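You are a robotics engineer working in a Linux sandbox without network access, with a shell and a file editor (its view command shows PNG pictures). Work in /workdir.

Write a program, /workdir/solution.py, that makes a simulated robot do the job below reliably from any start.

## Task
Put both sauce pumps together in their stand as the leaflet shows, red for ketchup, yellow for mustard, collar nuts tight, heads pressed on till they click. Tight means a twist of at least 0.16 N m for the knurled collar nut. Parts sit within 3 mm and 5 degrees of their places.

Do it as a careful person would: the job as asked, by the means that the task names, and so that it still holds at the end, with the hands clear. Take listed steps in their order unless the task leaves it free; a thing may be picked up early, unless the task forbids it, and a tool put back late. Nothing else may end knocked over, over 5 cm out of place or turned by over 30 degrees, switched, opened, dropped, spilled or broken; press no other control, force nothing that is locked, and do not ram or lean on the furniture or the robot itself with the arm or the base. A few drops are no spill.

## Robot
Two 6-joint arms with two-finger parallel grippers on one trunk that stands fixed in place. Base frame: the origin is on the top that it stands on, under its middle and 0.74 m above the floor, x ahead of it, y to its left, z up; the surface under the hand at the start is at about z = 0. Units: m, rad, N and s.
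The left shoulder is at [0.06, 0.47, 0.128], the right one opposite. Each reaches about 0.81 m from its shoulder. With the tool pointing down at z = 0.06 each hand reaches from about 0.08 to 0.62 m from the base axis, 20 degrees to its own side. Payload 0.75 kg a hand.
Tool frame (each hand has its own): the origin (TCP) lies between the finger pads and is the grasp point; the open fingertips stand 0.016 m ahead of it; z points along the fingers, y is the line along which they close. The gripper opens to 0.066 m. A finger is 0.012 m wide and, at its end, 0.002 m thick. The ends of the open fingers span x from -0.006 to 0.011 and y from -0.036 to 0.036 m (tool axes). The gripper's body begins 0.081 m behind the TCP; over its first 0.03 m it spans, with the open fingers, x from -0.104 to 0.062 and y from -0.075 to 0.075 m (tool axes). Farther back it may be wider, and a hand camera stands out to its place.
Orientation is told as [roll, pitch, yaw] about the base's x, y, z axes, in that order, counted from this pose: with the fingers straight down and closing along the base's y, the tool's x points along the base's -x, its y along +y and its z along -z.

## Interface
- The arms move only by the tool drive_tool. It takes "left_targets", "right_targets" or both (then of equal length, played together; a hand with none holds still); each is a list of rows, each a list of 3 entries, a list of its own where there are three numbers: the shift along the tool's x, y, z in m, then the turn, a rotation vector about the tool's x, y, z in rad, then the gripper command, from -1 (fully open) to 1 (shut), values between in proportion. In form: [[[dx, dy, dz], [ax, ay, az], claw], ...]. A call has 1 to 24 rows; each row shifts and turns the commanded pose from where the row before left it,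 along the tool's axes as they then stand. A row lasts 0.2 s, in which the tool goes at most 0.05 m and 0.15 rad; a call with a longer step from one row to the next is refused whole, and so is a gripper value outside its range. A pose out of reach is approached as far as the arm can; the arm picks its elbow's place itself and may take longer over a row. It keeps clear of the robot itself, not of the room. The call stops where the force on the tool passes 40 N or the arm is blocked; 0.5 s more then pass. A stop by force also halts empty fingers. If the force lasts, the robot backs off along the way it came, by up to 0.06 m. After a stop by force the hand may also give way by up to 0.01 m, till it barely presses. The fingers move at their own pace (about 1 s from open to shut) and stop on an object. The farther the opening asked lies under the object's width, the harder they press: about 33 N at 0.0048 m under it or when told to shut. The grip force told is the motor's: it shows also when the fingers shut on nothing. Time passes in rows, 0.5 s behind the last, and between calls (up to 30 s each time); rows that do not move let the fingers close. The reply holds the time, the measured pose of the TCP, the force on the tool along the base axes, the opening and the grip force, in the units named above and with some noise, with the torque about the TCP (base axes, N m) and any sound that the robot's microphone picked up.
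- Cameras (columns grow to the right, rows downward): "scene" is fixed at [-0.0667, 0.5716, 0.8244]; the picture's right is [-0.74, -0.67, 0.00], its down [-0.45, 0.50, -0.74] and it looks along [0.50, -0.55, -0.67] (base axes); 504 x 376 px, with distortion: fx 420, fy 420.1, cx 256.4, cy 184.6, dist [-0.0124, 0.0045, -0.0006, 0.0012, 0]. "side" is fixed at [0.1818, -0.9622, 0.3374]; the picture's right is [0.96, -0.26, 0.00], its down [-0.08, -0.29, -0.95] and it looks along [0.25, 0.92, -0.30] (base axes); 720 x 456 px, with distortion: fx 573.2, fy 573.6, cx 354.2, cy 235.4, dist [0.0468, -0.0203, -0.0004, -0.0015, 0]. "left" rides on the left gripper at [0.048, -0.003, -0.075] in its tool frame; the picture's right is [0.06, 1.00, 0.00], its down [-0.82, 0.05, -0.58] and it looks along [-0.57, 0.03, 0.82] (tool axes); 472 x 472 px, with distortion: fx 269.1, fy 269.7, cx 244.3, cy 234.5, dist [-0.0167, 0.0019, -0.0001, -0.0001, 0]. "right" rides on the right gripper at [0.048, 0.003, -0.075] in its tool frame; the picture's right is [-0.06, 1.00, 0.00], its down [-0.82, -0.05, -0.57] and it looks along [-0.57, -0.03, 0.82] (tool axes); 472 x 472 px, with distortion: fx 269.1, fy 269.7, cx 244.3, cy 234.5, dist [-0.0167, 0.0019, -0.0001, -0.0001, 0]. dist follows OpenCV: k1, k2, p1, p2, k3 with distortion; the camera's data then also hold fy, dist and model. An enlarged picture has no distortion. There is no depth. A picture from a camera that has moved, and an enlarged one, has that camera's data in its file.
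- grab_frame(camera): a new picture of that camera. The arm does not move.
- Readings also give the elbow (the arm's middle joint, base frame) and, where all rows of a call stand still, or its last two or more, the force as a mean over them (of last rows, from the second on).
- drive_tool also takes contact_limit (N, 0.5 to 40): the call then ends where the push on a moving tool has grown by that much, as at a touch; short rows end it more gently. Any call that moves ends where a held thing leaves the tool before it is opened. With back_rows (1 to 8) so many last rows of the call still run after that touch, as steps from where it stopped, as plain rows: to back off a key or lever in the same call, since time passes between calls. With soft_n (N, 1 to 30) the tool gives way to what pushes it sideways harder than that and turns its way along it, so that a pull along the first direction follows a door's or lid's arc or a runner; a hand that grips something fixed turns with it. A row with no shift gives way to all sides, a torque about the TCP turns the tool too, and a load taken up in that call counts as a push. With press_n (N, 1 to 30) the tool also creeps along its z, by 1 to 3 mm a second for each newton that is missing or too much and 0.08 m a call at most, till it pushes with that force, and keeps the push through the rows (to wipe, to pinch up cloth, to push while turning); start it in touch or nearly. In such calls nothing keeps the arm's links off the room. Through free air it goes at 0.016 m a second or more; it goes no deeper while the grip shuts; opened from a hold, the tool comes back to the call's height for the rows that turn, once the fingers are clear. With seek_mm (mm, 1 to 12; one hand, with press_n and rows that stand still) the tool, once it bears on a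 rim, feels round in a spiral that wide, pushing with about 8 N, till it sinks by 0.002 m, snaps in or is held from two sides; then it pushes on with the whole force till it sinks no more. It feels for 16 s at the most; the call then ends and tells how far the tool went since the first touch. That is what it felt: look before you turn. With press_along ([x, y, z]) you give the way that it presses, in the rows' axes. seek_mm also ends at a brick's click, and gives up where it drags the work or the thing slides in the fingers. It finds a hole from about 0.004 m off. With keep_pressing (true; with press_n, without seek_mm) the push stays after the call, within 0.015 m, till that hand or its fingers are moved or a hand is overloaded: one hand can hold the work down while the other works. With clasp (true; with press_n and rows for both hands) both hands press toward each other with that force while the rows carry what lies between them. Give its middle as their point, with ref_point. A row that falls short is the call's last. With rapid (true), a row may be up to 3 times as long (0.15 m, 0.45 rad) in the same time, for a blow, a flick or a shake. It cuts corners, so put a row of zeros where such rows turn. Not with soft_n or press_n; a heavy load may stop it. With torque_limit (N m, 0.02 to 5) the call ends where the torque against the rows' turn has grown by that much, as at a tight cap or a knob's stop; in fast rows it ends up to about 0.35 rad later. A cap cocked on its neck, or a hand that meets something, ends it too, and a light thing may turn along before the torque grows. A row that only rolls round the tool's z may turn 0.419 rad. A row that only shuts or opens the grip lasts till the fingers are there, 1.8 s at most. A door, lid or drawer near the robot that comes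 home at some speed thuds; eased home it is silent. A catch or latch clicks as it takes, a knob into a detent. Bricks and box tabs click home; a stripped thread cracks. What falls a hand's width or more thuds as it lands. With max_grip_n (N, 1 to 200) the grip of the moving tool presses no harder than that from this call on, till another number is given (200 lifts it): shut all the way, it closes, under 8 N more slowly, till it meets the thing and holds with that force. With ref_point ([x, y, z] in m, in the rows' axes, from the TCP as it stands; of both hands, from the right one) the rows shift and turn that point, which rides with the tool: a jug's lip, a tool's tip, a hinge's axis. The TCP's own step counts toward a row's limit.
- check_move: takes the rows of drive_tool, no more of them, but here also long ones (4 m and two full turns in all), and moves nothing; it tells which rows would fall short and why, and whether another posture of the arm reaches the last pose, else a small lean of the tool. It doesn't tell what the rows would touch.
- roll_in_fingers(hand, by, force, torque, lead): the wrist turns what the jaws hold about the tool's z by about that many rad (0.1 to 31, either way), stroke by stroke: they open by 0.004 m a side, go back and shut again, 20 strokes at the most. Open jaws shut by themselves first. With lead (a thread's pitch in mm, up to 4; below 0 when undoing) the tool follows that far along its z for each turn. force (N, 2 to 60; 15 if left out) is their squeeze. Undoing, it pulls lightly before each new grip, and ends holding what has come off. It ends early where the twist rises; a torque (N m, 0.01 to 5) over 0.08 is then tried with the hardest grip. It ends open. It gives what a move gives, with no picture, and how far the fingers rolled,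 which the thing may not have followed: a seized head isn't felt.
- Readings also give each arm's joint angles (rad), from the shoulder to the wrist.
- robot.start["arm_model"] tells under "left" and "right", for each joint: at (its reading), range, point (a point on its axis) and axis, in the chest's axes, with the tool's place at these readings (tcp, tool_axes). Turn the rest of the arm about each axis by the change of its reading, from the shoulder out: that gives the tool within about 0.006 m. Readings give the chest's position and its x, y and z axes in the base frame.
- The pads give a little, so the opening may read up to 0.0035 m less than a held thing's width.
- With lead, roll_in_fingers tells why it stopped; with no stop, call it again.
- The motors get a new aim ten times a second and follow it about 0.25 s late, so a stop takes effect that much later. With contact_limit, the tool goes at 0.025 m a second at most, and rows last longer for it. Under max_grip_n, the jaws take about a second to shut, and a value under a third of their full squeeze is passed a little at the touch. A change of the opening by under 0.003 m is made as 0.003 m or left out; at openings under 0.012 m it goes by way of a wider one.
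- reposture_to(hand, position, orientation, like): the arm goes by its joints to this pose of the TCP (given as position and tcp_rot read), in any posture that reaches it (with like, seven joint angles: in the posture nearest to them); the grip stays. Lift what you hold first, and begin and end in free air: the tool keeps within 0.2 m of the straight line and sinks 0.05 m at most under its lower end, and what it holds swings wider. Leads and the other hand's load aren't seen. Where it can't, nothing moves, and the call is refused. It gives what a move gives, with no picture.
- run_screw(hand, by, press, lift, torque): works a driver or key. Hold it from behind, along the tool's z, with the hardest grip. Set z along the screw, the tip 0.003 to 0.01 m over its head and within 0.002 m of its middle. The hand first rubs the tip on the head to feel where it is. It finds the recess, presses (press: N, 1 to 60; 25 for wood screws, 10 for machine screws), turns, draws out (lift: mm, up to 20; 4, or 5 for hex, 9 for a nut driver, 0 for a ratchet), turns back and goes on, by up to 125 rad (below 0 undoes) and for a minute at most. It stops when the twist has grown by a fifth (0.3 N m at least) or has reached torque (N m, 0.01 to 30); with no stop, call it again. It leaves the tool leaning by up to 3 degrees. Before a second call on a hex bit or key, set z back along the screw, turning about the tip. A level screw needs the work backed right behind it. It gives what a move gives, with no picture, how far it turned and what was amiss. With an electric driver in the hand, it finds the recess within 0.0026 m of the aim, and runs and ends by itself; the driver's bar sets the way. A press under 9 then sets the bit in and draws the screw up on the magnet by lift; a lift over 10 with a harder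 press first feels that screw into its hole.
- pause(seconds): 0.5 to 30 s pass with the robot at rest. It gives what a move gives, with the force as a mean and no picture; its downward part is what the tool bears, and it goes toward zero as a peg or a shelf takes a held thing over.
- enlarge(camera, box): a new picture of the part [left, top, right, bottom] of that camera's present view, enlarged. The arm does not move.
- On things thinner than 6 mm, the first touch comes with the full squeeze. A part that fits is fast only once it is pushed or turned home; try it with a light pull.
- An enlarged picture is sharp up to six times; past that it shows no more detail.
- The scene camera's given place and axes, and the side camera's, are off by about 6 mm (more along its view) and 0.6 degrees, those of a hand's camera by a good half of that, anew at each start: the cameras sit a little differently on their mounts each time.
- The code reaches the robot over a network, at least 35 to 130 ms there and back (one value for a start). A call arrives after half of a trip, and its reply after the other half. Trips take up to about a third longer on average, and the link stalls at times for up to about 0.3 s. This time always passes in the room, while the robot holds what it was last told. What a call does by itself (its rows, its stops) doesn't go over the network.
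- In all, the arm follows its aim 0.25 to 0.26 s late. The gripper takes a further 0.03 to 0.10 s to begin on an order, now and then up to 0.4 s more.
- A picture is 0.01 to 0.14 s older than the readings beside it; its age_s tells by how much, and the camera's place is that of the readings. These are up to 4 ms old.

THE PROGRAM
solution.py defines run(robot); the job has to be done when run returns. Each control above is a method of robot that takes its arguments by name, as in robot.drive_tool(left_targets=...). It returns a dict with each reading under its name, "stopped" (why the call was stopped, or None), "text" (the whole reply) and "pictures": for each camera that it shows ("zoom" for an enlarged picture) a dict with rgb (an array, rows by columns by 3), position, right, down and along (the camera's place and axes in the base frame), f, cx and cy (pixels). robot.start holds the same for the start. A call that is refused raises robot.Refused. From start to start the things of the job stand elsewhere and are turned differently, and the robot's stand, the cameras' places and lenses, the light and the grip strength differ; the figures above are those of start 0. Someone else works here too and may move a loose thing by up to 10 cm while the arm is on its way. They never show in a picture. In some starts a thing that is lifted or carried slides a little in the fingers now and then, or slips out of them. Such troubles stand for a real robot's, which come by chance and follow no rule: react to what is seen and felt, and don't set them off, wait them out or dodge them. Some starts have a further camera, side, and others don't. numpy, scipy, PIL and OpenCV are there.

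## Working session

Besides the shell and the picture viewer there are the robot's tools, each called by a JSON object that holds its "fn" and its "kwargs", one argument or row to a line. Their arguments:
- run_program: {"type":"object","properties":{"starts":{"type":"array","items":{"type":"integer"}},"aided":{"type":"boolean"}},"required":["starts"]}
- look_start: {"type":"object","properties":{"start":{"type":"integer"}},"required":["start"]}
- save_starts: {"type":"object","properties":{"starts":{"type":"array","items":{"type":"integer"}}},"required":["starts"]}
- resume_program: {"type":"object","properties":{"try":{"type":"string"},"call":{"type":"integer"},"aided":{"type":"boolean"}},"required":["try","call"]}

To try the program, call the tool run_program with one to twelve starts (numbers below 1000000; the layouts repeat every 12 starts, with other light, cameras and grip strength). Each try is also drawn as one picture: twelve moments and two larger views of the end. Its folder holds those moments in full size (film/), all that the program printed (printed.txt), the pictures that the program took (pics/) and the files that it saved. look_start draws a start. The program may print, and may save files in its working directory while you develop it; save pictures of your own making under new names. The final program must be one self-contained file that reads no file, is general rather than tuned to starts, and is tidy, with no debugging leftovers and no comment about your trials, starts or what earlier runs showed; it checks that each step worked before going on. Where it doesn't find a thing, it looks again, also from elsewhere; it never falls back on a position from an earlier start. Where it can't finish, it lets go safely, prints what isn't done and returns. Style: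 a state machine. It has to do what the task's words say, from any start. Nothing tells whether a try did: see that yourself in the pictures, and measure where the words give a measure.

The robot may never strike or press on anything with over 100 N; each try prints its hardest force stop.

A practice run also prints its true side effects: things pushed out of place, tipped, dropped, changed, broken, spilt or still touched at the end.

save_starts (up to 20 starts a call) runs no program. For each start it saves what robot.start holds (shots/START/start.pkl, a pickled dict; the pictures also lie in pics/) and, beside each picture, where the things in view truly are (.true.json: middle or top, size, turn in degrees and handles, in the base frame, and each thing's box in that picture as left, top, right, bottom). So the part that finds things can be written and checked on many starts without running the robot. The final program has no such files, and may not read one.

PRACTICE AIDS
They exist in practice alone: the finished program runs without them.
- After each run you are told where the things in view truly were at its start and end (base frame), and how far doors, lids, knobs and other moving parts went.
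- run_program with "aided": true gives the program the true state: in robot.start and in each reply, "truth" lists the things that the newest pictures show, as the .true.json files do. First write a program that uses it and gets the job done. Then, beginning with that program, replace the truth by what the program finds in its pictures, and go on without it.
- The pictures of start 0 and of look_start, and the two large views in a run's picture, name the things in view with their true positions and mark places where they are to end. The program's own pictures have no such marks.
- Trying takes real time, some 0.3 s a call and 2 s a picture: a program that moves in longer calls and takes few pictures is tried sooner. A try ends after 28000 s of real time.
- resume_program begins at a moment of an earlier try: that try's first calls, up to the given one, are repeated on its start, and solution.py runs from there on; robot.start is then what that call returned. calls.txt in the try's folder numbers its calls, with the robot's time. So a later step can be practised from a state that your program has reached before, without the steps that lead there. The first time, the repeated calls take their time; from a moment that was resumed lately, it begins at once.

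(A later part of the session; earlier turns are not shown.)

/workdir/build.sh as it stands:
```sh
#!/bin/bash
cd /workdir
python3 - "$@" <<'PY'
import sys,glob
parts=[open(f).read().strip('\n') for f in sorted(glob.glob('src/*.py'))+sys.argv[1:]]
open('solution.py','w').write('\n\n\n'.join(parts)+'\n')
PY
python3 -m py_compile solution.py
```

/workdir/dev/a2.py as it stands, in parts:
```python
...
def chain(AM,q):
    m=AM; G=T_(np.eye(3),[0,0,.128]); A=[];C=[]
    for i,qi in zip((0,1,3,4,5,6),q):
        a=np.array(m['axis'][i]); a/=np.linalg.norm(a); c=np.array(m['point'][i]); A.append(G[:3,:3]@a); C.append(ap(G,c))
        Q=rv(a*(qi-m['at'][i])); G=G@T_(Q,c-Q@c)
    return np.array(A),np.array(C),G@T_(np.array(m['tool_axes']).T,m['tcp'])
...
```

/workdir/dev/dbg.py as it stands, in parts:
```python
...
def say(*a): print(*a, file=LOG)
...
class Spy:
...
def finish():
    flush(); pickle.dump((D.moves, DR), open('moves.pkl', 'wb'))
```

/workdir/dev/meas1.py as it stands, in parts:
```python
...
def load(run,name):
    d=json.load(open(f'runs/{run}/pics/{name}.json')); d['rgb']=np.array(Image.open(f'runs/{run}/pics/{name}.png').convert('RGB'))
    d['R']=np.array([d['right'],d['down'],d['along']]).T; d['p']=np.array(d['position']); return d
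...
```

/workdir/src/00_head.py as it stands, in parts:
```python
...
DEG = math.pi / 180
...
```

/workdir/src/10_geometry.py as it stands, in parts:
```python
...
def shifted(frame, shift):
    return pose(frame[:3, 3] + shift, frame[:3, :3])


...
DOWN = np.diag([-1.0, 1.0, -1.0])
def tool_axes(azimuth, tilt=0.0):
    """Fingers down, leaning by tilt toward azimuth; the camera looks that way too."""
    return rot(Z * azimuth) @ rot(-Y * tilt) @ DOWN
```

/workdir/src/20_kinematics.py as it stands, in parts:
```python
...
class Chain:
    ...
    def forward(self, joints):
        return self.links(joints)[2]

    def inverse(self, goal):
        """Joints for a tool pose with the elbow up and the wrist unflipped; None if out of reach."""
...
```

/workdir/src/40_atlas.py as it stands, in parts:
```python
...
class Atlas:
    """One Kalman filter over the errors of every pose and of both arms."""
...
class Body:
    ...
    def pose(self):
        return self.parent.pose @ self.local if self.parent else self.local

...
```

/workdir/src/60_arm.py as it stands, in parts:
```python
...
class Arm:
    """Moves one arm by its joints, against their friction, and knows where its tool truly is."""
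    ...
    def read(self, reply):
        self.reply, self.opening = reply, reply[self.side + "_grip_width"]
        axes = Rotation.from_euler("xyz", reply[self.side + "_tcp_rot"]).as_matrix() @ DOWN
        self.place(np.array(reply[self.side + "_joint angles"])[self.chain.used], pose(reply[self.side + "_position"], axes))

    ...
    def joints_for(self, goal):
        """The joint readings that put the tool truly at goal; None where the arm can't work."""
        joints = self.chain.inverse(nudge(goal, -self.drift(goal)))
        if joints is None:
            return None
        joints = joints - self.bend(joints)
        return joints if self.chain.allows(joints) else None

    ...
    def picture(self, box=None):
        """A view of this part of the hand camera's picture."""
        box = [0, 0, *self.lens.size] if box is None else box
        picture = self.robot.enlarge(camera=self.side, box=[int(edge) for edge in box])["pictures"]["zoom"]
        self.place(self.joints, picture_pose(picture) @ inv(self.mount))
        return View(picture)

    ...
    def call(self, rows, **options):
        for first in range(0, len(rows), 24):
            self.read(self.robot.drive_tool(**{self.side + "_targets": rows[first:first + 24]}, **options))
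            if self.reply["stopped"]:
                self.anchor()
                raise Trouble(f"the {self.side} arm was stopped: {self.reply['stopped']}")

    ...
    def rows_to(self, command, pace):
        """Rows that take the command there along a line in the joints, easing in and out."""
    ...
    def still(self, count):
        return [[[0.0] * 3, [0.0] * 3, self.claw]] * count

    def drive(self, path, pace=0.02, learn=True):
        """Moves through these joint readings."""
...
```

{"fn": "run_program", "kwargs": {
  "starts": [0],
  "aided": true
}}

```text
start 0: the program ran to its end; ended at 336 s after 302 calls; force stops 0; side effects: none; picture: runs/008_start0/film.png
truly, at the start (base frame, m): pump stand middle [0.375, -0.144, 0.021], turned -85.0 degrees; sauce jar middle [0.378, 0.032, 0.04], turned -84.0 degrees; jar lid middle [0.213, 0.03, 0.014], turned -100.0 degrees; pump barrel middle [0.508, 0.196, 0.057], turned -85.0 degrees; valve ball middle [0.52, 0.056, 0.022], turned -85.0 degrees; pump spring middle [0.512, 0.146, 0.033], turned -85.0 degrees; red piston middle [0.516, 0.1, 0.049], turned -85.0 degrees; sauce jar middle [0.391, -0.323, 0.04], turned -77.0 degrees; jar lid middle [0.191, -0.341, 0.014], turned -76.0 degrees; pump barrel middle [0.502, -0.486, 0.057], turned -89.0 degrees; valve ball middle [0.498, -0.346, 0.022], turned -89.0 degrees; pump spring middle [0.501, -0.436, 0.033], turned -89.0 degrees; yellow piston middle [0.5, -0.39, 0.049], turned -89.0 degrees; knurled collar nut middle [0.366, 0.139, 0.013], turned -64.0 degrees; red pump head middle [0.2, 0.165, 0.012], turned -80.0 degrees; knurled collar nut middle [0.365, -0.489, 0.013], turned -108.0 degrees
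truly, at the end (base frame, m): pump stand middle [0.375, -0.144, 0.021], turned -85.0 degrees; sauce jar middle [0.378, 0.032, 0.04], turned -84.0 degrees; jar lid middle [0.213, 0.03, 0.014], turned -100.0 degrees; pump barrel middle [0.508, 0.196, 0.057], turned -85.0 degrees; valve ball middle [0.52, 0.056, 0.022], turned -85.0 degrees; pump spring middle [0.512, 0.146, 0.033], turned -85.0 degrees; red piston middle [0.516, 0.1, 0.049], turned -85.0 degrees; sauce jar middle [0.391, -0.323, 0.04], turned -77.0 degrees; jar lid middle [0.191, -0.341, 0.014], turned -76.0 degrees; pump barrel middle [0.502, -0.486, 0.057], turned -89.0 degrees; valve ball middle [0.498, -0.346, 0.022], turned -89.0 degrees; pump spring middle [0.501, -0.436, 0.033], turned -89.0 degrees; yellow piston middle [0.5, -0.39, 0.049], turned -89.0 degrees; knurled collar nut middle [0.366, 0.139, 0.013], turned -64.0 degrees; red pump head middle [0.2, 0.165, 0.012], turned -80.0 degrees; knurled collar nut middle [0.365, -0.489, 0.013], turned -108.0 degrees
```

```bash
cd /workdir && grep -v "drive\|unseen" runs/008_start0/log.txt | cut -c1-150 | head -90
```

```text
  ov001 c2 r x1.0 stand         n386 q0.88 s1.0 step [-10.9  10.1   8.   -1.5  -2.6   0.1] 0.04s
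  ov001 c2 r x1.0 jar L         n34 q0.79 s0.8 step [-2.1  1.4  1.3 -0.  -0.5  0.6] 0.01s
  ov001 c2 r x1.0 jar R         n210 q0.93 s1.5 step [ 1.7  0.6 -0.7 -0.3 -0.3 -0.2] 0.01s
  ov001 c2 r x1.0 nut R         n80 q0.90 s0.3 step [ 0.7 -0.4 -0.4 -0.  -0.   0. ] 0.01s
  ov001 c2 r x1.0 rack R        n79 q0.95 s0.2 step [ 0.  -0.3 -0.3 -0.   0.1 -0.1] 0.01s
  ov001 c2 r x1.0 ball R        n26 q0.94 s0.9 step [ 0.2 -0.6 -0.1 -0.1  0.  -0.1] 0.00s
errors [-1.1 -0.1  0.5  2.8 -0.6 -2.5] [-0.1  0.9  0.   0. ] [ 0.  -0.3 -0.1  0.1  0.  -0. ] [ 0. -0. -0.  0.  0.  0.] [ 0.1 -0.8  1.  -0.1 -0.  -0. ]
miss 3.450666057868523
miss (2, 0, 0) 1.4097151442742564
miss (0, -2, 0) 0.9441655679581382
miss (0, 0, -10) 0.3019964625722672
miss (-1, 1, 0) 1.551839524386322
  ov002 c30 r x1.0 stand         n365 q0.90 s0.9 step [-0.9  0.7  1.5  0.  -0.1 -0.1] 0.03s
  ov002 c30 r x1.0 jar L         n154 q0.92 s3.2 step [ 1.8  1.7  0.5 -0.2 -0.  -0.1] 0.01s
  ov002 c30 r x1.0 jar R         n31 q0.86 s1.7 step [-0.4 -0.  -1.1  0.  -0.1 -0.1] 0.01s
  ov002 c30 r x1.0 lid L         n160 q0.87 s2.0 step [-0.8  0.7 -1.7  0.   0.4 -0. ] 0.01s
  ov002 c30 r x1.0 head L        n19 q0.91 s0.1 step [-0.2  0.2  0.2 -0.   0.   0. ] 0.00s
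  ov002 c30 r x1.0 rack L        n131 q0.92 s0.5 step [ 0.1 -0.4 -0.6 -0.1  0.1 -0.2] 0.01s
  ov002 c30 r x1.0 barrel L      n151 q0.83 s1.3 step [-0.4  0.4 -0.2  0.9 -0.3 -0. ] 0.01s
  ov002 c30 r x1.0 spring L      n50 q0.75 s1.0 step [ 0.3  0.2 -0.2  0.4 -0.5 -0.4] 0.00s
  ov002 c30 r x1.0 piston L      n100 q0.90 s0.4 step [-0.1 -0.1  0.2 -0.3  0.1  0. ] 0.01s
  ov002 c30 r x1.0 ball L        n20 q0.94 s0.3 step [ 0.1 -0.2  0.  -0.  -0.   0. ] 0.00s
errors [-1.3 -0.6  0.7  2.9 -0.4 -2.7] [1.  1.1 0.6 0.1] [-0.4 -0.8 -0.1  0.1 -0.1 -0.1] [-0.2  0.1 -0.  -0.   0.  -0. ] [-1.   0.8  1.8 -0.2 -0.1 -0.
miss 1.9205002350854916
miss (2, 0, 0) 2.8279076708328637
miss (0, -2, 0) 0.32032659967651084
miss (0, 0, -10) 0.46248206121138985
miss (-1, 1, 0) 1.3095032298864064
  ov003 c53 r x1.0 stand         n160 q0.90 s0.4 step [ 1.3 -0.9  0.4  0.2  0.1  0. ] 0.02s
  ov003 c53 r x1.0 jar R         n185 q0.93 s1.4 step [ 0.2  0.3 -1.4  0.3 -0.1 -0.2] 0.01s
  ov003 c53 r x1.0 lid L         n158 q0.82 s1.4 step [-0.8  0.6 -0.6 -0.   0.1  0.2] 0.01s
  ov003 c53 r x1.0 lid R         n160 q0.88 s0.6 step [ 0.5  0.2 -0.4 -0.   0.1  0.1] 0.01s
  ov003 c53 r x1.0 head L        n104 q0.85 s1.1 step [ 0.2 -0.5  0.5  0.1 -0.3  0.5] 0.00s
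errors [-1.3 -0.6  1.2  3.1 -1.  -2.6] [ 0.8  1.9  2.2 -0.2] [ 0.4 -1.1 -0.   0.2 -0.1 -0.1] [ 0.1 -0.1 -0.3  0.   0.   0. ] [-0.4  1.3  0.3  0.1 -0.1
miss 0.5441924081633063
miss (2, 0, 0) 0.2820601585815315
miss (0, -2, 0) 1.3316042799042576
miss (0, 0, -10) 0.4432163106810993
miss (-1, 1, 0) 0.6337726535443087
  ov004 c76 r x1.0 stand         n53 q0.92 s1.1 step [ 1.4 -0.2 -1.6  0.1  0.2  0.1] 0.01s
  ov004 c76 r x1.0 jar R         n181 q0.90 s1.4 step [-0.4  0.3 -0.9 -0.2 -0.1  0.2] 0.01s
  ov004 c76 r x1.0 nut R         n92 q0.86 s0.7 step [-0.3  0.4  0.1 -0.   0.  -0. ] 0.01s
  ov004 c76 r x1.0 rack R        n133 q0.96 s0.8 step [-0.3  0.  -0.2 -0.1 -0.  -0. ] 0.01s
  ov004 c76 r x1.0 barrel R      n146 q0.74 s0.1 step [ 0.   0.  -0.  -0.   0.1  0. ] 0.01s
  ov004 c76 r x1.0 spring R      n60 q0.70 s1.3 step [ 0.6  0.1  0.1  0.7 -0.3 -0.2] 0.01s
  ov004 c76 r x1.0 piston R      n100 q0.83 s0.3 step [-0.1 -0.1 -0.1 -0.  -0.1 -0.1] 0.01s
  ov004 c76 r x1.0 ball R        n28 q0.96 s0.2 step [ 0.  -0.1 -0.  -0.   0.  -0. ] 0.00s
errors [-1.1 -0.5  1.1  2.9 -0.9 -2.4] [ 0.7  1.6 -1.1 -0.2] [ 0.4 -1.7 -0.1  0.4  0.  -0. ] [ 0.3 -0.1 -0.5 -0.  -0.   0. ] [-1.2  1.3  0.6  0.1 -0.1
miss 0.28299242838180383
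miss (2, 0, 0) 0.6754154399578379
miss (0, -2, 0) 0.24019530036913825
miss (0, 0, -10) 2.097558338856041
miss (-1, 1, 0) 1.0093135411392535
  ov005 c104 r x1.0 stand         n292 q0.91 s1.2 step [-0.1 -3.  -2.6  0.1 -0.1  0.1] 0.02s
  ov005 c104 r x1.0 jar L         n123 q0.81 s0.4 step [-0.1 -0.  -0.1  0.  -0.1  0. ] 0.01s
  ov005 c104 r x1.0 lid L         n86 q0.78 s1.3 step [-0.1  0.4  0.6  0.   0.1 -0. ] 0.01s
  ov005 c104 r x1.0 rack L        n126 q0.86 s1.2 step [ 0.1  0.7 -0.3 -0.1  0.  -0.1] 0.01s
  ov005 c104 r x1.0 barrel L      n153 q0.75 s1.6 step [ 0.2 -0.4  0.4 -0.  -0.2 -0.3] 0.01s
  ov005 c104 r x1.0 spring L      n48 q0.55 s0.3 step [-0.1 -0.   0.1  0.1  0.   0.1] 0.00s
  ov005 c104 r x1.0 piston L      n101 q0.90 s0.4 step [0.  0.1 0.1 0.1 0.1 0.1] 0.01s
  ov005 c104 r x1.0 ball L        n20 q0.82 s0.3 step [ 0.  -0.1  0.  -0.  -0.   0. ] 0.00s
errors [-1.  -0.4  0.7  2.9 -0.1 -2.3] [ 0.6 -0.9 -2.  -2.2] [ 0.5 -1.5 -0.4  0.4  0.  -0. ] [ 0.1  0.1  0.2 -0.   0.   0. ] [-1.4  1.2  4.3  0.1 -0.1
miss 1.4915949496228553
miss (2, 0, 0) 1.8588639913089842
miss (0, -2, 0) 1.7062709704686265
miss (0, 0, -10) 0.8859691939385912
miss (-1, 1, 0) 0.13220713785308175
  ov006 c136 r x1.0 stand         n67 q0.82 s0.7 step [ 1.   0.8 -0.9 -0.   0.1  0.1] 0.01s
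  ov006 c136 r x1.0 jar R         n29 q0.92 s0.9 step [ 0.2  0.5  0.1 -0.1  0.  -0.1] 0.00s
  ov006 c136 r x1.0 lid R         n100 q0.86 s1.7 step [ 0.6 -0.7 -0.5 -0.  -0.1  0.1] 0.01s
  ov006 c136 r x1.0 nut R         n92 q0.86 s1.5 step [-0.9 -0.3 -0.5  0.   0.   0.1] 0.00s
  ov006 c136 r x1.0 rack R        n115 q0.94 s0.5 step [-0.2 -0.1 -0.1 -0.  -0.   0. ] 0.01s
  ov006 c136 r x1.0 barrel R      n149 q0.70 s0.6 step [ 0.2 -0.2  0.1  0.2  0.1  0.1] 0.01s
  ov006 c136 r x1.0 spring R      n52 q0.64 s0.4 step [ 0.1 -0.  -0.1 -0.  -0.  -0. ] 0.00s
  ov006 c136 r x1.0 piston R      n100 q0.88 s0.5 step [ 0.1 -0.2  0.2 -0.   0.1  0.1] 0.01s
errors [-0.9 -0.4  0.8  2.9 -0.1 -2.3] [ 0.3 -1.3 -2.4 -3.7] [ 0.7 -1.8 -0.4  0.4  0.1 -0. ] [ 0.1 -0.  -0.4 -0.1  0.   0.1] [-1.7  1.2  3.7  0.2 -0.1
miss 0.9767858329678923
miss (2, 0, 0) 0.38527985773283296
miss (0, -2, 0) 0.3930302743048692
miss (0, 0, -10) 0.7675454478093167
miss (-1, 1, 0) 1.3608823678610191
calib True n100 q0.99 s2.0 step [-0.2  1.1 -2.6  0.   0.3 -0.3] 0.02s [-2.2  1.8  6.3  0.2 -0.1  0.3]
  ov008 c160 l x1.0 stand         n42 q0.58 s2.9 step [ 32.7 -57.8  74.7   7.5   3.4  -1.4] 0.02s
  ov008 c160 l x1.0 jar L         n210 q0.11 s2.1 step [-7.8 -6.6 -0.3  1.2  0.8 -3.2] 0.02s
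  ov008 c160 l x1.0 lid L         n149 q0.11 s1.7 step [-11.4   1.3  -0.1   0.8   0.3  -2.5] 0.01s
  ov008 c160 l x1.0 nut L         n92 q0.00 s0.0 step [0. 0. 0. 0. 0. 0.] 0.01s
  ov008 c160 l x1.0 rack L        n134 q0.39 s1.0 step [-2.6 -1.4  6.3 -0.1 -0.8 -0.4] 0.01s
  ov008 c160 l x1.0 barrel L      n148 q0.11 s2.3 step [ 7.1 18.3  4.3 -0.9 -0.6  3.3] 0.02s
  ov008 c160 l x1.0 spring L      n57 q0.41 s2.4 step [ -8.7 -15.   10.5   0.5  -1.1  -3.2] 0.01s
  ov008 c160 l x1.0 piston L      n100 q0.26 s2.3 step [ -2.6 -14.5  -4.6   1.5   0.6  -3.2] 0.01s
```

```bash
cd /workdir && grep "drive\|^miss" runs/008_start0/log.txt | cut -c1-170 | head -64
```

```text
    c1 r drive [ 368  394 -475    2   68  368] miss [  2  14 -15  -4  15   4] lag [ 0  6 -5 -8 10  0] xyz [ 0.9  0.7 -1. ]
    c3 r drive [ 21 -10   0 -47  -1  40] miss [  1  -5  -1  -9 -13  -3] lag [ 0 23 -5 -5  6 -3] xyz [ 2.4 -0.1  2.4]
    c4 r drive [-1  5  1  9 13  3] miss [ 0 -6  9 10 -4  0] lag [  0   0 -15  -9   3  -3] xyz [-2.3  1.  -0.3]
    c5 r drive [  0   6  -9 -10   4   0] miss [1 7 3 5 4 1] lag [ 1  3 -2  0  6 -1] xyz [-0.8  1.  -3.9]
    c6 r drive [-1 -8 -3 -5 -4 -1] miss [ 2  0  4 -6  4 -2] lag [ 6 23  2 -7 10  6] xyz [-0.6 -1.1 -1.2]
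    c7 r drive [-2  0 -4  6 -4  2] miss [-2 -3  0 -1 -6  1] lag [  6  20   6 -10   6  -2] xyz [ 1.3 -0.5  1. ]
    c8 r drive [ 2  3  0  1  6 -1] miss [ 5 -2 -7 -1 -3  1] lag [  5   1  -1 -10   3   7] xyz [-0.1  2.   2.8]
miss 3.450666057868523
    c9 r drive [-8  8 -2  1  5 -4] miss [ 0  0  1  6 -5 -1] lag [ 6 -3  7 -4 -2  9] xyz [-0.1  1.5 -0.3]
    c10 r drive [ 0  0 -1 -6  5  1] miss [  0   6 -10   1  10   1] lag [ 6  3  0 -3  6  0] xyz [0.2 0.4 0.9]
    c11 r drive [  0  -6  10  -1 -10  -1] miss [ 1 -3  5 -2 -1 -5] lag [  6  21 -10  -6   5   3] xyz [-0.7 -0.6 -0.5]
    c12 r drive [-1  3 -5  2  1  5] miss [ 0 -1  6  1 -3  0] lag [  5  -5   6 -11   2  -1] xyz [-0.5 -0.2 -1.3]
    c13 r drive [ 0  1 -6 -1  3  0] miss [-1  5 -8  0  4  0] lag [ 4  0  2 -4  4  0] xyz [1.2 0.3 0.5]
    c14 r drive [ 1 -5  8  0 -4  0] miss [-1  2  1 -3  2  0] lag [ 4 23 -9 -6  7  0] xyz [ 0.3 -0.9 -1. ]
miss (2, 0, 0) 1.4097151442742564
    c15 r drive [-3 -6  5  3 -4 -4] miss [ 2  3 -5 -1  2  4] lag [  8  25 -15 -12  10   7] xyz [0.1 1.  0.5]
    c16 r drive [-2 -3  5  1 -2 -4] miss [ -6  -1   3   8   0 -10] lag [  2  25 -15  -4  10  -1] xyz [ 0.  -1.1 -0.6]
    c17 r drive [ 6  1 -3 -8  0 10] miss [-5 -1  4  5 -4  0] lag [-3 -1  6  1  6 -1] xyz [ 0.5 -0.6 -0.8]
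    c18 r drive [ 5  1 -4 -5  4  0] miss [ 2  4 -2 -2 -4  1] lag [-1 -1  8 -1  0  0] xyz [ 1.2  1.1 -1. ]
    c19 r drive [-2 -4  2  2  4 -1] miss [ 2 -3  4 -2  3 -1] lag [  4  21 -11  -6   1  -2] xyz [-1.5 -0.8 -0.1]
    c20 r drive [-2  3 -4  2 -3  1] miss [ 1 -4  2  0 -6  4] lag [ 6 -5 10 -9  4  3] xyz [0.2 0.4 0.8]
miss (0, -2, 0) 0.9441655679581382
    c21 r drive [ -1  -3  41   0 -30  -4] miss [-1  2 -1 -1  6  4] lag [  5  23 -12  -9   9   7] xyz [-0.3 -0.7 -0.3]
    c22 r drive [ 1 -2  1  1 -6 -4] miss [-2  1 -1  3  3 -5] lag [  5  25 -13  -5  12   4] xyz [-0.1 -0.2 -0.2]
miss (0, 0, -10) 0.3019964625722672
    c23 r drive [ 5 -2  3 -3 -3  8] miss [ 1 -5  6 -2 -3 -3] lag [  0  24 -11  -2  10  -1] xyz [-0.8 -0.7  0.3]
    c24 r drive [-1  5 -6  2  3  3] miss [ 6  6  2 -1 -6  2] lag [  5  -3  12 -10  -5   2] xyz [ 0.4  2.8 -3. ]
    c25 r drive [-6 -6 -2  1  6 -2] miss [ 4 -3 -3  2  5  1] lag [ 10  20   9 -10  -2   5] xyz [-2.1  1.   2.1]
    c26 r drive [-4  3  3 -2 -5 -1] miss [-4  0  0 -3 -4 -1] lag [  6  -3 -11  -5   6   3] xyz [ 1.9 -1.4 -0.1]
    c27 r drive [4 0 0 3 4 1] miss [-1  6  2  3  6 -1] lag [ -1   3 -10  -8   4   1] xyz [-0.6 -0.2 -2.9]
    c28 r drive [ 1 -6 -2 -3 -6  1] miss [ 2  3 -8  1  5  1] lag [ 0 24  1 -4 10  0] xyz [0.1 1.1 1.1]
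miss (-1, 1, 0) 1.551839524386322
    c29 r drive [ 339  271 -354   -1   84 -358] miss [ 1 13 -8 -2  3  0] lag [ 2 10 -7 -6  7  5] xyz [ 1.   1.9 -3.5]
    c31 r drive [ 1 -7  2  1 -5  2] miss [ 1  1  2 -3 -1 -1] lag [  2  38 -24  -7  15  -4] xyz [ 0.3 -0.1 -1. ]
    c32 r drive [ 0 -1 -2  3  1  1] miss [ 1 -1  1  2 -2  2] lag [  3  37  -7 -13   5  -1] xyz [-0.5  0.6  0. ]
    c33 r drive [-1  1 -1 -2  2 -2] miss [-2 -6 -1  2  0  0] lag [ 5 31 -8 -4  3  5] xyz [-0.1 -0.8  3.1]
    c34 r drive [ 2  6  1 -2  0  0] miss [ 2 -5  8 -7  1  1] lag [  4   6 -15  -9   4   6] xyz [-0.8 -1.8 -0.3]
    c35 r drive [-2  5 -9  7 -1 -1] miss [ 2  4 -1  2 -1 -3] lag [  7   9  -9 -11  14   3] xyz [-0.6  1.3 -1.5]
    c36 r drive [-2 -4  1 -2  1  3] miss [-2  2 -5  0 -4  1] lag [  7  40 -13  -9  11  -3] xyz [1.6 0.9 0.4]
miss 1.9205002350854916
    c37 r drive [-2  3 -4  0  7 -4] miss [-1 -2  4  1 -1  2] lag [ 6  7 -5 -8  2  5] xyz [-0.1 -0.7  0. ]
    c38 r drive [ 1  2 -4 -1  1 -2] miss [-2  1 -5  2  6  2] lag [ 3  8 -6 -6  8  7] xyz [-0.  -0.7  1. ]
    c39 r drive [ 2 -1  5 -2 -6 -2] miss [-1  2 -5  0 -1 -4] lag [  0   9 -20  -5  13   4] xyz [1.1 0.5 0.8]
    c40 r drive [ 1 -1  5  0  1  4] miss [ 3 -5  3 -6  2 -2] lag [  2  35 -21 -10  10  -5] xyz [-1.1 -0.9  1.6]
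    c41 r drive [-3  5 -3  6 -2  2] miss [ 3 -5  2 -6 -8  4] lag [  9   3  -3 -17   5  -1] xyz [0.2 0.6 1.5]
    c42 r drive [-3  5 -2  6  8 -4] miss [-6  3  4 11 -7  2] lag [ 4  1  4 -8 -2  6] xyz [ 1.3  0.7 -2.4]
miss (2, 0, 0) 2.8279076708328637
    c43 r drive [  3 -10   8 -11   3  -5] miss [-1 -3  8 -1  8 -2] lag [  0  32 -13  -6   4   4] xyz [-1.1 -3.  -0.9]
    c44 r drive [ 1  3 -8  1 -8  2] miss [ 0  3 -6  0  5  0] lag [ 0  4  1 -8 10 -1] xyz [0.1 0.1 0.3]
miss (0, -2, 0) 0.32032659967651084
    c45 r drive [  0 -15  58   0 -46   0] miss [ 0  4 -5  0  4  4] lag [  1  36 -18  -8  15   3] xyz [-0.   0.4 -0.2]
miss (0, 0, -10) 0.46248206121138985
    c46 r drive [ 3 -3  4  0 -4 -1] miss [  2  -8  12   0 -10   2] lag [ 3 28 -7 -8  5  6] xyz [-1.2  0.1  0.3]
    c47 r drive [ -2   8 -12   0  10  -2] miss [ 1 -1  7  1 -3  0] lag [ 5  3  2 -8  2  9] xyz [-0.7  0.  -1.5]
    c48 r drive [-1  1 -7 -1  3  0] miss [ 2  7 -8 -1  7  0] lag [ 7 10 -6 -9  9  8] xyz [-0.2  0.8 -0.6]
    c49 r drive [-2 -7  8  1 -7  0] miss [-2  3 -4 -1 -2 -1] lag [  7  31 -11 -10   6   7] xyz [ 1.8  0.3 -0.2]
    c50 r drive [ 2 -3  4  1  2  1] miss [-1 -2  1 -1 -1  0] lag [  2  28 -10 -14   5  -1] xyz [ 0.5 -0.5  0.9]
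    c51 r drive [ 1  2 -1  1  1  0] miss [ 0 -3  1  4 -3  3] lag [  2   7  -9 -12   2   2] xyz [-0.7  0.5  1. ]
miss (-1, 1, 0) 1.3095032298864064
    c52 r drive [ -370  -796   839    -5   -35 -1770] miss [ -2 -18   4   2  -7  -5] lag [ 5 10 -6 -4 -1  3] xyz [-1.7 -1.   2.7]
    c54 r drive [  9  18 -15  -9  16  12] miss [ 3 -3 -1 -2  3  5] lag [ 3 -6 13 -6 -6  1] xyz [-1.1 -0.3  1. ]
    c55 r drive [-3  3  1  2 -4 -6] miss [-1  0 -1  4  4  5] lag [ 4 -5 -7 -8  3  8] xyz [-0.8  0.2  0.3]
    c56 r drive [ 1  0  1 -4 -4 -5] miss [-1  6  0  4  2 -2] lag [  2   0 -10  -2   7   6] xyz [ 0.1  0.7 -1.3]
    c57 r drive [ 1 -6  0 -4 -2  2] miss [ 1 -4  7 -1 -5  1] lag [ 2  6 -3 -2  2  2] xyz [-0.6 -0.4 -1.1]
```

```bash
cd /workdir && cat > dev/a3.py <<'E'
import pickle,numpy as np,sys
np.set_printoptions(precision=1,suppress=True,linewidth=200)
M,DR=pickle.load(open(sys.argv[1]+'/moves.pkl','rb'))
M={c:(k,a,r) for c,k,a,r in M}
q0=DR[1][5]
for c,side,b,path,cmd,q,l,ld in DR[int(sys.argv[2]):int(sys.argv[3])]:
    r=M[c][2]; raw=np.array(r[side+'_joint angles'])[[0,1,3,4,5,6]]
    print(c,len(M[c][1][side+'_targets']),'cmd',(cmd-q0)*1e3,'q',(q-q0)*1e3,'raw',(raw-q0)*1e3,r[side+'_position'],r[side+'_tcp_rot'])
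E
python3 dev/a3.py runs/008_start0 1 24
```

```text
3 4 cmd [ -0.5 -23.1   5.3   5.   -6.4   2.8] q [0. 0. 0. 0. 0. 0.] raw [-0.7 -1.   1.3  0.6 -1.  -0.3] [0.3832, -0.2511, 0.2858] [-0.035, -0.051, -0.031]
4 3 cmd [-0.5 -0.6 25.1 27.9  6.4  6. ] q [-0.4 -0.5  9.8 19.4  9.   3.2] raw [-0.7 -1.  11.3 19.6  8.   3.7] [0.3785, -0.25, 0.2829] [-0.031, -0.025, -0.031]
5 2 cmd [-0.5  9.3  6.3 14.  10.1  6. ] q [ 0.2 12.8  4.7 13.6 16.6  4.6] raw [-0.7 11.   6.3 12.6 15.   3.7] [0.38, -0.25, 0.2793] [-0.045, -0.016, -0.033]
6 2 cmd [ -5.5 -17.8   2.9   9.4   6.3  -5.3] q [ 0.9  5.6  4.9  2.8 16.3  1.2] raw [ 1.3  4.   6.3  1.6 15.   1.7] [0.3802, -0.2521, 0.2821] [-0.049, -0.028, -0.031]
7 2 cmd [ -8.7 -17.8  -4.4  17.6   0.6   5.9] q [-3.2  2.5  1.4  8.   6.6  4.2] raw [-2.7  3.   1.3  7.6  6.   3.7] [0.3821, -0.2515, 0.2843] [-0.035, -0.038, -0.037]
8 2 cmd [-0.9  1.8 -4.4 18.7  6.7 -3.3] q [ 3.9  2.9 -5.3  8.3 10.1  4.1] raw [ 4.3  3.  -3.7  7.6 10.   4.7] [0.3807, -0.249, 0.2861] [-0.033, -0.04, -0.03]
9 2 cmd [ -9.2  14.3 -12.6  18.7  11.4  -9.2] q [-3.3 11.1 -5.5 14.6  9.8 -0.7] raw [-4.7 11.  -3.7 15.6 10.  -0.3] [0.3827, -0.2495, 0.2829] [-0.033, -0.03, -0.031]
10 2 cmd [ -9.2  14.3 -17.4  13.1  18.4   1.9] q [ -3.5  16.9 -17.1   9.7  24.4   1.6] raw [ -4.7  15.  -14.7   8.6  22.    1.7] [0.3829, -0.2506, 0.2841] [-0.042, -0.026, -0.035]
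11 2 cmd [ -9.2 -12.2   8.5  13.1   8.6  -8.4] q [-3.1  8.6 -1.5  7.3 13.6 -5. ] raw [-4.7  8.  -2.7  8.6 13.  -7.3] [0.3821, -0.2516, 0.2828] [-0.042, -0.03, -0.028]
12 2 cmd [-9.2 14.5 -7.  21.4  9.7  0.4] q [-4.   9.9 -0.6 10.2 12.  -0.3] raw [-4.7 10.  -0.7  8.6 13.  -0.3] [0.3823, -0.2512, 0.282] [-0.04, -0.028, -0.033]
13 2 cmd [ -9.2  15.9 -16.7  12.5  14.4   0.4] q [ -4.7  16.2 -15.2   8.8  18.7   0.4] raw [ -4.7  17.  -14.7   8.6  20.   -0.3] [0.3839, -0.2507, 0.2838] [-0.04, -0.03, -0.035]
14 2 cmd [-8.2 -9.5  3.3 12.5  9.7  0.4] q [-4.6 13.4 -6.1  6.1 17.1  0.1] raw [-4.7 15.  -7.7  5.6 18.  -0.3] [0.3831, -0.2519, 0.2823] [-0.045, -0.028, -0.035]
15 2 cmd [-14.1 -15.7   8.2  20.3   5.8  -7.5] q [-5.6  9.8 -6.5  8.3 15.7 -0.5] raw [-5.7 10.  -5.7  7.6 15.  -0.3] [0.3829, -0.252, 0.2838] [-0.04, -0.031, -0.035]
16 2 cmd [-16.5 -18.4  17.1  21.1   3.4 -13.1] q [-14.4   6.3   1.9  17.3  13.4 -14.4] raw [-14.7   6.    3.3  17.6  13.  -14.3] [0.3828, -0.2541, 0.2826] [-0.035, -0.023, -0.028]
17 2 cmd [-10.    6.8  -2.8  12.8   3.4  -2.8] q [-12.6   6.    3.   14.3   9.   -4. ] raw [-12.7   6.    3.3  14.6  10.   -5.3] [0.3833, -0.2536, 0.2824] [-0.035, -0.028, -0.037]
18 2 cmd [ -5.5  12.  -10.5   7.6   9.   -2.8] q [-6.5 10.8 -2.8  7.1  9.1 -3.2] raw [-5.7 11.  -2.7  7.6 10.  -3.3] [0.384, -0.2519, 0.2823] [-0.04, -0.033, -0.033]
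19 2 cmd [-10.1 -17.5  14.   13.   15.3  -3.7] q [-6.3  4.   3.3  6.8 16.2 -5.4] raw [-5.7  3.   4.3  7.6 15.  -5.3] [0.3813, -0.2538, 0.2832] [-0.044, -0.028, -0.031]
20 2 cmd [-13.2   8.3  -9.   17.2   3.3  -2.5] q [-7.2  3.3  1.   8.7  6.8  0.3] raw [-7.7  3.   1.3  8.6  8.  -2.3] [0.383, -0.2526, 0.2841] [-0.035, -0.037, -0.037]
21 2 cmd [-14.1 -21.4  52.6  17.2 -26.4  -6.9] q [ -8.7   2.   40.6   8.5 -17.2   0.3] raw [ -9.7   1.   41.3   8.6 -18.   -0.3] [0.3826, -0.2537, 0.273] [-0.044, -0.026, -0.037]
22 2 cmd [-14.1 -23.2  54.   17.2 -32.1 -13.2] q [ -9.6   1.6  40.6  11.7 -19.7  -9. ] raw [ -9.7   1.   41.3  10.6 -20.   -9.3] [0.3828, -0.2532, 0.2731] [-0.04, -0.026, -0.028]
23 2 cmd [ -3.5 -29.7  60.2   9.6 -35.5  -3.3] q [ -3.9  -5.8  48.8   7.4 -25.9  -3.8] raw [ -4.7  -6.   50.3   7.6 -25.   -3.3] [0.3812, -0.2527, 0.2736] [-0.04, -0.033, -0.028]
24 2 cmd [ -3.5   8.2  33.2  17.8 -24.2  -0. ] q [  1.4   5.6  44.8   7.7 -29.5   1.8] raw [  1.3   6.   45.3   8.6 -29.    1.7] [0.3824, -0.2492, 0.2703] [-0.042, -0.03, -0.028]
25 3 cmd [ -9.8 -24.7  31.5  21.2 -15.8  -4.8] q [ -0.   -4.3  40.5  10.8 -17.8   0.2] raw [ -0.7  -3.   39.3  10.6 -16.   -0.3] [0.3798, -0.251, 0.2754] [-0.038, -0.03, -0.028]
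```

```bash
cd /workdir && cat > dev/t2.py <<'E'
def run(robot):
    robot = Spy(robot)
    try: go(robot)
    finally: finish()
def go(robot):
    atlas = Atlas(); arm = Arm(robot, atlas, 'right')
    goal = pose((.37, -.15, .17), tool_axes(20 * DEG, 0)); arm.drive([arm.joints_for(goal)], pace=.04)
    q0 = arm.joints.copy()
    def show(tag):
        r = arm.reply; raw = np.array(r['right_joint angles'])[[0, 1, 3, 4, 5, 6]]
        say('%-8s' % tag, 'cmd', (arm.command - q0) * 1e3, 'q', (arm.joints - q0) * 1e3, np.array(r['right_position']) * 1e3, np.array(r['right_tcp_rot']) * 1e3, r.get('right_mean force'), r['right_moment'])
    show('start')
    for i in range(4): arm.call(arm.still(2)); show('still')
    for i in range(2): arm.read(robot.pause(seconds=3)); show('pause')
    arm.picture(); show('pic')
    for j, d, n in ((0, 2, 8), (4, 3, 8), (2, -3, 10)):
        for i in range(n):
            c = arm.command.copy(); c[j] += d * 1e-3; arm.call(arm.rows_to(c, .02) + arm.still(2)); show('j%d' % j)
    f = arm.chain.forward(arm.command)
    for d in ((0, 0, 0), (0, 0, 0), (0, 0, .01), (0, 0, 0), (0, 0, -.01), (0, 0, 0)):
        g = shifted(f, d)
        r = robot.reposture_to(hand='right', position=g[:3, 3].tolist(), orientation=Rotation.from_matrix(g[:3, :3] @ DOWN).as_euler('xyz').tolist())
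        arm.read(r); arm.command = arm.chain.inverse(g); show('rep'); say(r['t'])
    say(r['text'])
E
./build.sh dev/dbg.py dev/t2.py && echo ok
```

```text
ok
```

{"fn": "run_program", "kwargs": {
  "starts": [0],
  "aided": true
}}

```text
start 0: the program ran to its end; ended at 50 s after 40 calls; force stops 0; side effects: none; picture: runs/009_start0/film.png
truly, at the start (base frame, m): pump stand middle [0.375, -0.144, 0.021], turned -85.0 degrees; sauce jar middle [0.378, 0.032, 0.04], turned -84.0 degrees; jar lid middle [0.213, 0.03, 0.014], turned -100.0 degrees; pump barrel middle [0.508, 0.196, 0.057], turned -85.0 degrees; valve ball middle [0.52, 0.056, 0.022], turned -85.0 degrees; pump spring middle [0.512, 0.146, 0.033], turned -85.0 degrees; red piston middle [0.516, 0.1, 0.049], turned -85.0 degrees; sauce jar middle [0.391, -0.323, 0.04], turned -77.0 degrees; jar lid middle [0.191, -0.341, 0.014], turned -76.0 degrees; pump barrel middle [0.502, -0.486, 0.057], turned -89.0 degrees; valve ball middle [0.498, -0.346, 0.022], turned -89.0 degrees; pump spring middle [0.501, -0.436, 0.033], turned -89.0 degrees; yellow piston middle [0.5, -0.39, 0.049], turned -89.0 degrees; knurled collar nut middle [0.366, 0.139, 0.013], turned -64.0 degrees; red pump head middle [0.2, 0.165, 0.012], turned -80.0 degrees; knurled collar nut middle [0.365, -0.489, 0.013], turned -108.0 degrees
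truly, at the end (base frame, m): pump stand middle [0.375, -0.144, 0.021], turned -85.0 degrees; sauce jar middle [0.378, 0.032, 0.04], turned -84.0 degrees; jar lid middle [0.213, 0.03, 0.014], turned -100.0 degrees; pump barrel middle [0.508, 0.196, 0.057], turned -85.0 degrees; valve ball middle [0.52, 0.056, 0.022], turned -85.0 degrees; pump spring middle [0.512, 0.146, 0.033], turned -85.0 degrees; red piston middle [0.516, 0.1, 0.049], turned -85.0 degrees; sauce jar middle [0.391, -0.323, 0.04], turned -77.0 degrees; jar lid middle [0.191, -0.341, 0.014], turned -76.0 degrees; pump barrel middle [0.502, -0.486, 0.057], turned -89.0 degrees; valve ball middle [0.498, -0.346, 0.022], turned -89.0 degrees; pump spring middle [0.501, -0.436, 0.033], turned -89.0 degrees; yellow piston middle [0.5, -0.39, 0.049], turned -89.0 degrees; knurled collar nut middle [0.366, 0.139, 0.013], turned -64.0 degrees; red pump head middle [0.2, 0.165, 0.012], turned -80.0 degrees; knurled collar nut middle [0.365, -0.489, 0.013], turned -108.0 degrees
```

```bash
cd /workdir && cut -c1-200 runs/009_start0/log.txt
```

```text
    c1 r drive [ 566  580 -368    2 -225  218] miss [ 6  4  0 -4  3 11] lag [ 3 -4 10 -8  8  7] xyz [-1.6  0.7 -1.8]
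start    cmd [-3.   3.9 -9.8  8.  -8.  -7. ] q [0. 0. 0. 0. 0. 0.] [ 368.4 -149.3  168.2] [ -7.   5. 344.] None [-0.1, 0.16, 0.02]
still    cmd [-3.   3.9 -9.8  8.  -8.  -7. ] q [0. 0. 0. 0. 0. 0.] [ 368.4 -149.3  168.2] [ -7.   5. 344.] [-5.31, -5.76, -1.57] [-0.11, 0.14, 0.0]
still    cmd [-3.   3.9 -9.8  8.  -8.  -7. ] q [-0.2  0.2 -0.4 -0.   0.1 -0.2] [ 368.5 -149.3  168.2] [ -7.   5. 344.] [-5.5, -5.91, -1.89] [-0.09, 0.21, 0.01]
still    cmd [-3.   3.9 -9.8  8.  -8.  -7. ] q [-0.2  0.2 -0.4 -0.   0.1 -0.2] [ 368.5 -149.3  168.2] [ -7.   5. 344.] [-5.64, -5.82, -1.72] [-0.11, 0.2, 0.03]
still    cmd [-3.   3.9 -9.8  8.  -8.  -7. ] q [-0.2  0.2 -0.4 -0.   0.1 -0.2] [ 368.5 -149.3  168.2] [ -7.   5. 344.] [-5.6, -5.95, -1.33] [-0.11, 0.21, 0.0]
pause    cmd [-3.   3.9 -9.8  8.  -8.  -7. ] q [-0.2  0.2 -0.4 -0.   0.1 -0.2] [ 368.5 -149.3  168.2] [ -7.   5. 344.] [-5.35, -5.89, -1.61] [-0.11, 0.21, 0.03]
pause    cmd [-3.   3.9 -9.8  8.  -8.  -7. ] q [-0.2  0.2 -0.4 -0.   0.1 -0.2] [ 368.5 -149.3  168.2] [ -7.   5. 344.] [-5.33, -5.82, -1.7] [-0.12, 0.19, 0.02]
pic      cmd [-3.   3.9 -9.8  8.  -8.  -7. ] q [-0.8 -0.4  0.4  1.  -1.3 -1. ] [ 368.5 -149.3  168.2] [ -7.   5. 344.] [-5.33, -5.82, -1.7] [-0.12, 0.19, 0.02]
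j0       cmd [-1.   3.9 -9.8  8.  -8.  -7. ] q [ 1.6  1.1 -2.6 -0.5  0.6 -1.3] [ 368.3 -148.5  168.5] [ -7.   4. 347.] [-5.66, -6.09, -1.71] [-0.09, 0.17, -0.02]
j0       cmd [ 1.   3.9 -9.8  8.  -8.  -7. ] q [ 3.7  2.6 -2.9 -0.5 -0.6 -1.3] [ 367.9 -147.6  167.9] [ -7.   4. 349.] [-5.13, -5.81, -1.76] [-0.09, 0.15, -0.01]
j0       cmd [ 3.   3.9 -9.8  8.  -8.  -7. ] q [ 5.4  3.8 -4.7  0.4 -2.7 -2.6] [ 367.8 -146.3  167.9] [ -5.   2. 352.] [-4.98, -5.26, -1.54] [-0.05, 0.1, 0.0]
j0       cmd [ 5.   3.9 -9.8  8.  -8.  -7. ] q [ 7.6  3.9 -4.8  0.4 -2.6 -0.4] [ 367.1 -145.6  167.9] [ -5.   2. 352.] [-5.46, -5.29, -1.68] [-0.05, 0.08, -0.03]
j0       cmd [ 7.   3.9 -9.8  8.  -8.  -7. ] q [ 7.6  3.9 -4.8  0.4 -2.6 -0.4] [ 367.1 -145.6  167.9] [ -5.   2. 352.] [-5.2, -5.89, -1.93] [-0.05, 0.07, -0.01]
j0       cmd [ 9.   3.9 -9.8  8.  -8.  -7. ] q [11.   3.2 -4.5  0.4 -2.3 -1.1] [ 365.9 -144.7  168.1] [ -5.   2. 356.] [-5.68, -6.04, -2.64] [0.21, -0.09, -0.02]
j0       cmd [11.   3.9 -9.8  8.  -8.  -7. ] q [ 13.2   7.6 -11.1   0.4  -0.1  -0.8] [ 366.  -143.1  168.1] [ -5.   2. 358.] [-5.53, -6.61, -3.18] [0.21, -0.05, 0.01]
j0       cmd [13.   3.9 -9.8  8.  -8.  -7. ] q [ 15.6   8.  -12.3   0.5   0.7   0.6] [ 365.3 -142.3  168.3] [ -5.   2. 359.] [-5.73, -6.62, -2.86] [0.2, -0.09, -0.02]
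j4       cmd [13.   3.9 -9.8  8.  -5.  -7. ] q [ 15.6   8.  -12.3   0.5   0.7   0.6] [ 365.3 -142.3  168.3] [ -5.   2. 359.] [-3.03, -3.25, -1.42] [0.12, -0.02, 0.03]
j4       cmd [13.   3.9 -9.8  8.  -2.  -7. ] q [ 15.6   8.  -12.3   0.5   0.7   0.6] [ 365.3 -142.3  168.3] [ -5.   2. 359.] [0.81, 0.96, 1.3] [-0.08, 0.16, -0.02]
j4       cmd [13.   3.9 -9.8  8.   1.  -7. ] q [ 15.6   8.  -12.3   0.5   0.7   0.6] [ 365.3 -142.3  168.3] [ -5.   2. 359.] [1.58, 1.73, 1.98] [-0.08, 0.16, 0.0]
j4       cmd [13.   3.9 -9.8  8.   4.  -7. ] q [ 15.7   8.2 -12.7  -0.    4.4  -0.3] [ 364.9 -142.8  168.3] [ -7.   5. 360.] [-1.43, -1.75, -0.55] [0.18, -0.12, 0.03]
j4       cmd [13.   3.9 -9.8  8.   7.  -7. ] q [ 15.9   8.  -12.3   0.    4.3  -0.2] [ 364.8 -142.8  168.3] [ -7.   5. 360.] [0.57, 0.53, 0.53] [0.15, -0.02, 0.03]
j4       cmd [13.   3.9 -9.8  8.  10.  -7. ] q [ 15.6   9.1 -13.3   0.5   9.5   0.5] [ 364.3 -143.4  168.1] [ -9.  10. 359.] [1.57, 1.65, 0.63] [0.18, -0.12, 0.03]
j4       cmd [13.   3.9 -9.8  8.  13.  -7. ] q [ 15.4   8.8 -12.9   0.5   9.4   0.3] [ 364.3 -143.5  168.1] [ -9.  10. 359.] [0.21, -0.09, -0.03] [0.16, -0.12, 0.01]
j4       cmd [13.   3.9 -9.8  8.  16.  -7. ] q [ 15.5   9.6 -13.6   0.4  16.1  -0.6] [ 363.5 -144.3  168. ] [-12.  16. 360.] [-1.86, -2.22, -1.12] [0.13, -0.11, 0.0]
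j2       cmd [ 13.    3.9 -12.8   8.   16.   -7. ] q [ 15.5   9.6 -13.6   0.4  16.1  -0.6] [ 363.5 -144.3  168. ] [-12.  16. 360.] [-1.82, -1.87, -1.15] [0.17, -0.14, 0.02]
j2       cmd [ 13.    3.9 -15.8   8.   16.   -7. ] q [ 15.    9.6 -13.6   1.3  17.9  -1.2] [ 363.3 -144.6  168. ] [-12.  18. 360.] [-4.27, -5.03, -2.44] [0.15, -0.1, 0.0]
j2       cmd [ 13.    3.9 -18.8   8.   16.   -7. ] q [ 16.    9.4 -17.   -1.3  20.5   1. ] [ 363.5 -144.5  169.1] [-14.  16. 359.] [-2.17, -2.2, -0.72] [-0.12, 0.19, 0.0]
j2       cmd [ 13.    3.9 -21.8   8.   16.   -7. ] q [ 15.7   9.1 -17.9  -0.4  19.1   0.6] [ 363.8 -144.1  169.5] [-12.  14. 359.] [-4.21, -5.0, -2.53] [0.07, 0.0, 0.02]
j2       cmd [ 13.    3.9 -24.8   8.   16.   -7. ] q [ 15.7   8.  -21.3  -0.5  19.1  -0.4] [ 364.3 -143.6  171. ] [-10.  10. 360.] [-5.4, -6.41, -3.11] [0.19, -0.09, 0.02]
j2       cmd [ 13.    3.9 -27.8   8.   16.   -7. ] q [ 15.5   8.3 -22.2  -0.9  18.7  -0.5] [ 364.6 -143.5  171.1] [-10.   9. 360.] [-1.69, -1.81, -0.39] [-0.14, 0.22, 0.01]
j2       cmd [ 13.    3.9 -30.8   8.   16.   -7. ] q [ 15.9   9.7 -28.6  -0.9  21.6   0.9] [ 365.1 -142.7  172.4] [ -9.   7. 359.] [-4.9, -5.51, -2.95] [0.15, -0.05, 0.0]
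j2       cmd [ 13.    3.9 -33.8   8.   16.   -7. ] q [ 15.8   8.9 -35.5  -0.9  24.7   0.8] [ 365.7 -142.1  174.8] [ -7.   3. 359.] [-5.74, -6.04, -3.09] [0.15, -0.08, 0.01]
j2       cmd [ 13.    3.9 -36.8   8.   16.   -7. ] q [ 15.9   9.  -35.6  -1.3  23.9   0.9] [ 365.9 -142.   174.8] [ -7.   2. 359.] [-4.27, -4.49, -1.99] [0.0, 0.12, -0.01]
j2       cmd [ 13.    3.9 -39.8   8.   16.   -7. ] q [ 15.8   8.7 -38.1  -1.3  22.3   0.8] [ 366.5 -141.4  175.7] [ -5.  -2. 359.] [-5.26, -5.59, -2.85] [0.15, -0.02, -0.02]
rep      cmd [ 12.9   3.9 -39.7   8.   16.   -7. ] q [ 15.5   7.4 -35.8   2.7  13.7  -0.8] [ 366.8 -140.1  175.6] [  2.  -7. 360.] None [-0.2, 0.14, -0.02]
46.3
rep      cmd [ 12.9   3.9 -39.7   8.   16.   -7. ] q [ 16.1   8.8 -34.3   1.8  13.4  -0.1] [ 366.6 -140.2  174.5] [  0.  -5. 360.] None [-0.2, 0.08, -0.03]
47.0
rep      cmd [ 12.9   2.4 -70.9   8.   48.6  -6.9] q [ 15.3   8.  -48.8   2.7  37.2   0.1] [ 365.6 -141.5  179.2] [ -3.   3. 359.] None [0.08, -0.17, 0.02]
47.9
rep      cmd [ 12.9   3.9 -39.7   8.   16.   -7. ] q [ 15.    9.8 -43.4   6.7  22.5  -2.5] [ 366.4 -139.7  176.8] [  4.  -2. 361.] None [-0.19, 0.1, 0.0]
48.7
rep      cmd [ 12.9   6.5 -10.2   8.1 -16.1  -7.2] q [ 14.4  10.6  -9.8   6.7 -11.9  -1.2] [ 366.2 -140.3  166.4] [  4.  -2. 359.] None [-0.17, 0.08, -0.02]
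49.5
rep      cmd [ 12.9   3.9 -39.7   8.   16.   -7. ] q [ 15.1  11.1 -21.7   5.4  10.2  -3.3] [ 365.  -141.5  169.7] [ -2.   7. 362.] None [0.13, -0.21, 0.01]
50.4
t: 50.4
left_position: [0.3962, 0.4692, 0.265]
left_tcp_rot: [0.002, 0.014, 0.0]
left_force: [-1.5, 0.1, -1.5]
left_moment: [0.05, -0.14, 0.02]
left_grip_width: 0.0659
left_grip_force: 0.0
left_joint angles: [0.003, -0.061, 0.0, 1.52, -0.002, 1.698, 0.002]
left_elbow: [0.101, 0.4699, 0.4309]
right_position: [0.365, -0.1415, 0.1697]
right_tcp_rot: [-0.002, 0.007, 0.362]
right_force: [-5.5, -4.1, -2.4]
right_moment: [0.13, -0.21, 0.01]
right_grip_width: 0.0659
right_grip_force: 0.0
right_joint angles: [0.822, 0.319, 0.0, 1.333, 0.002, 1.496, 0.461]
right_elbow: [0.1629, -0.36, 0.394]
chest position: [-0.0, -0.0002, 0.128]
chest axes: [[1.0, 0.0, 0.0], [0.0, 1.0, 0.0], [0.0, 0.0, 1.0]]
```

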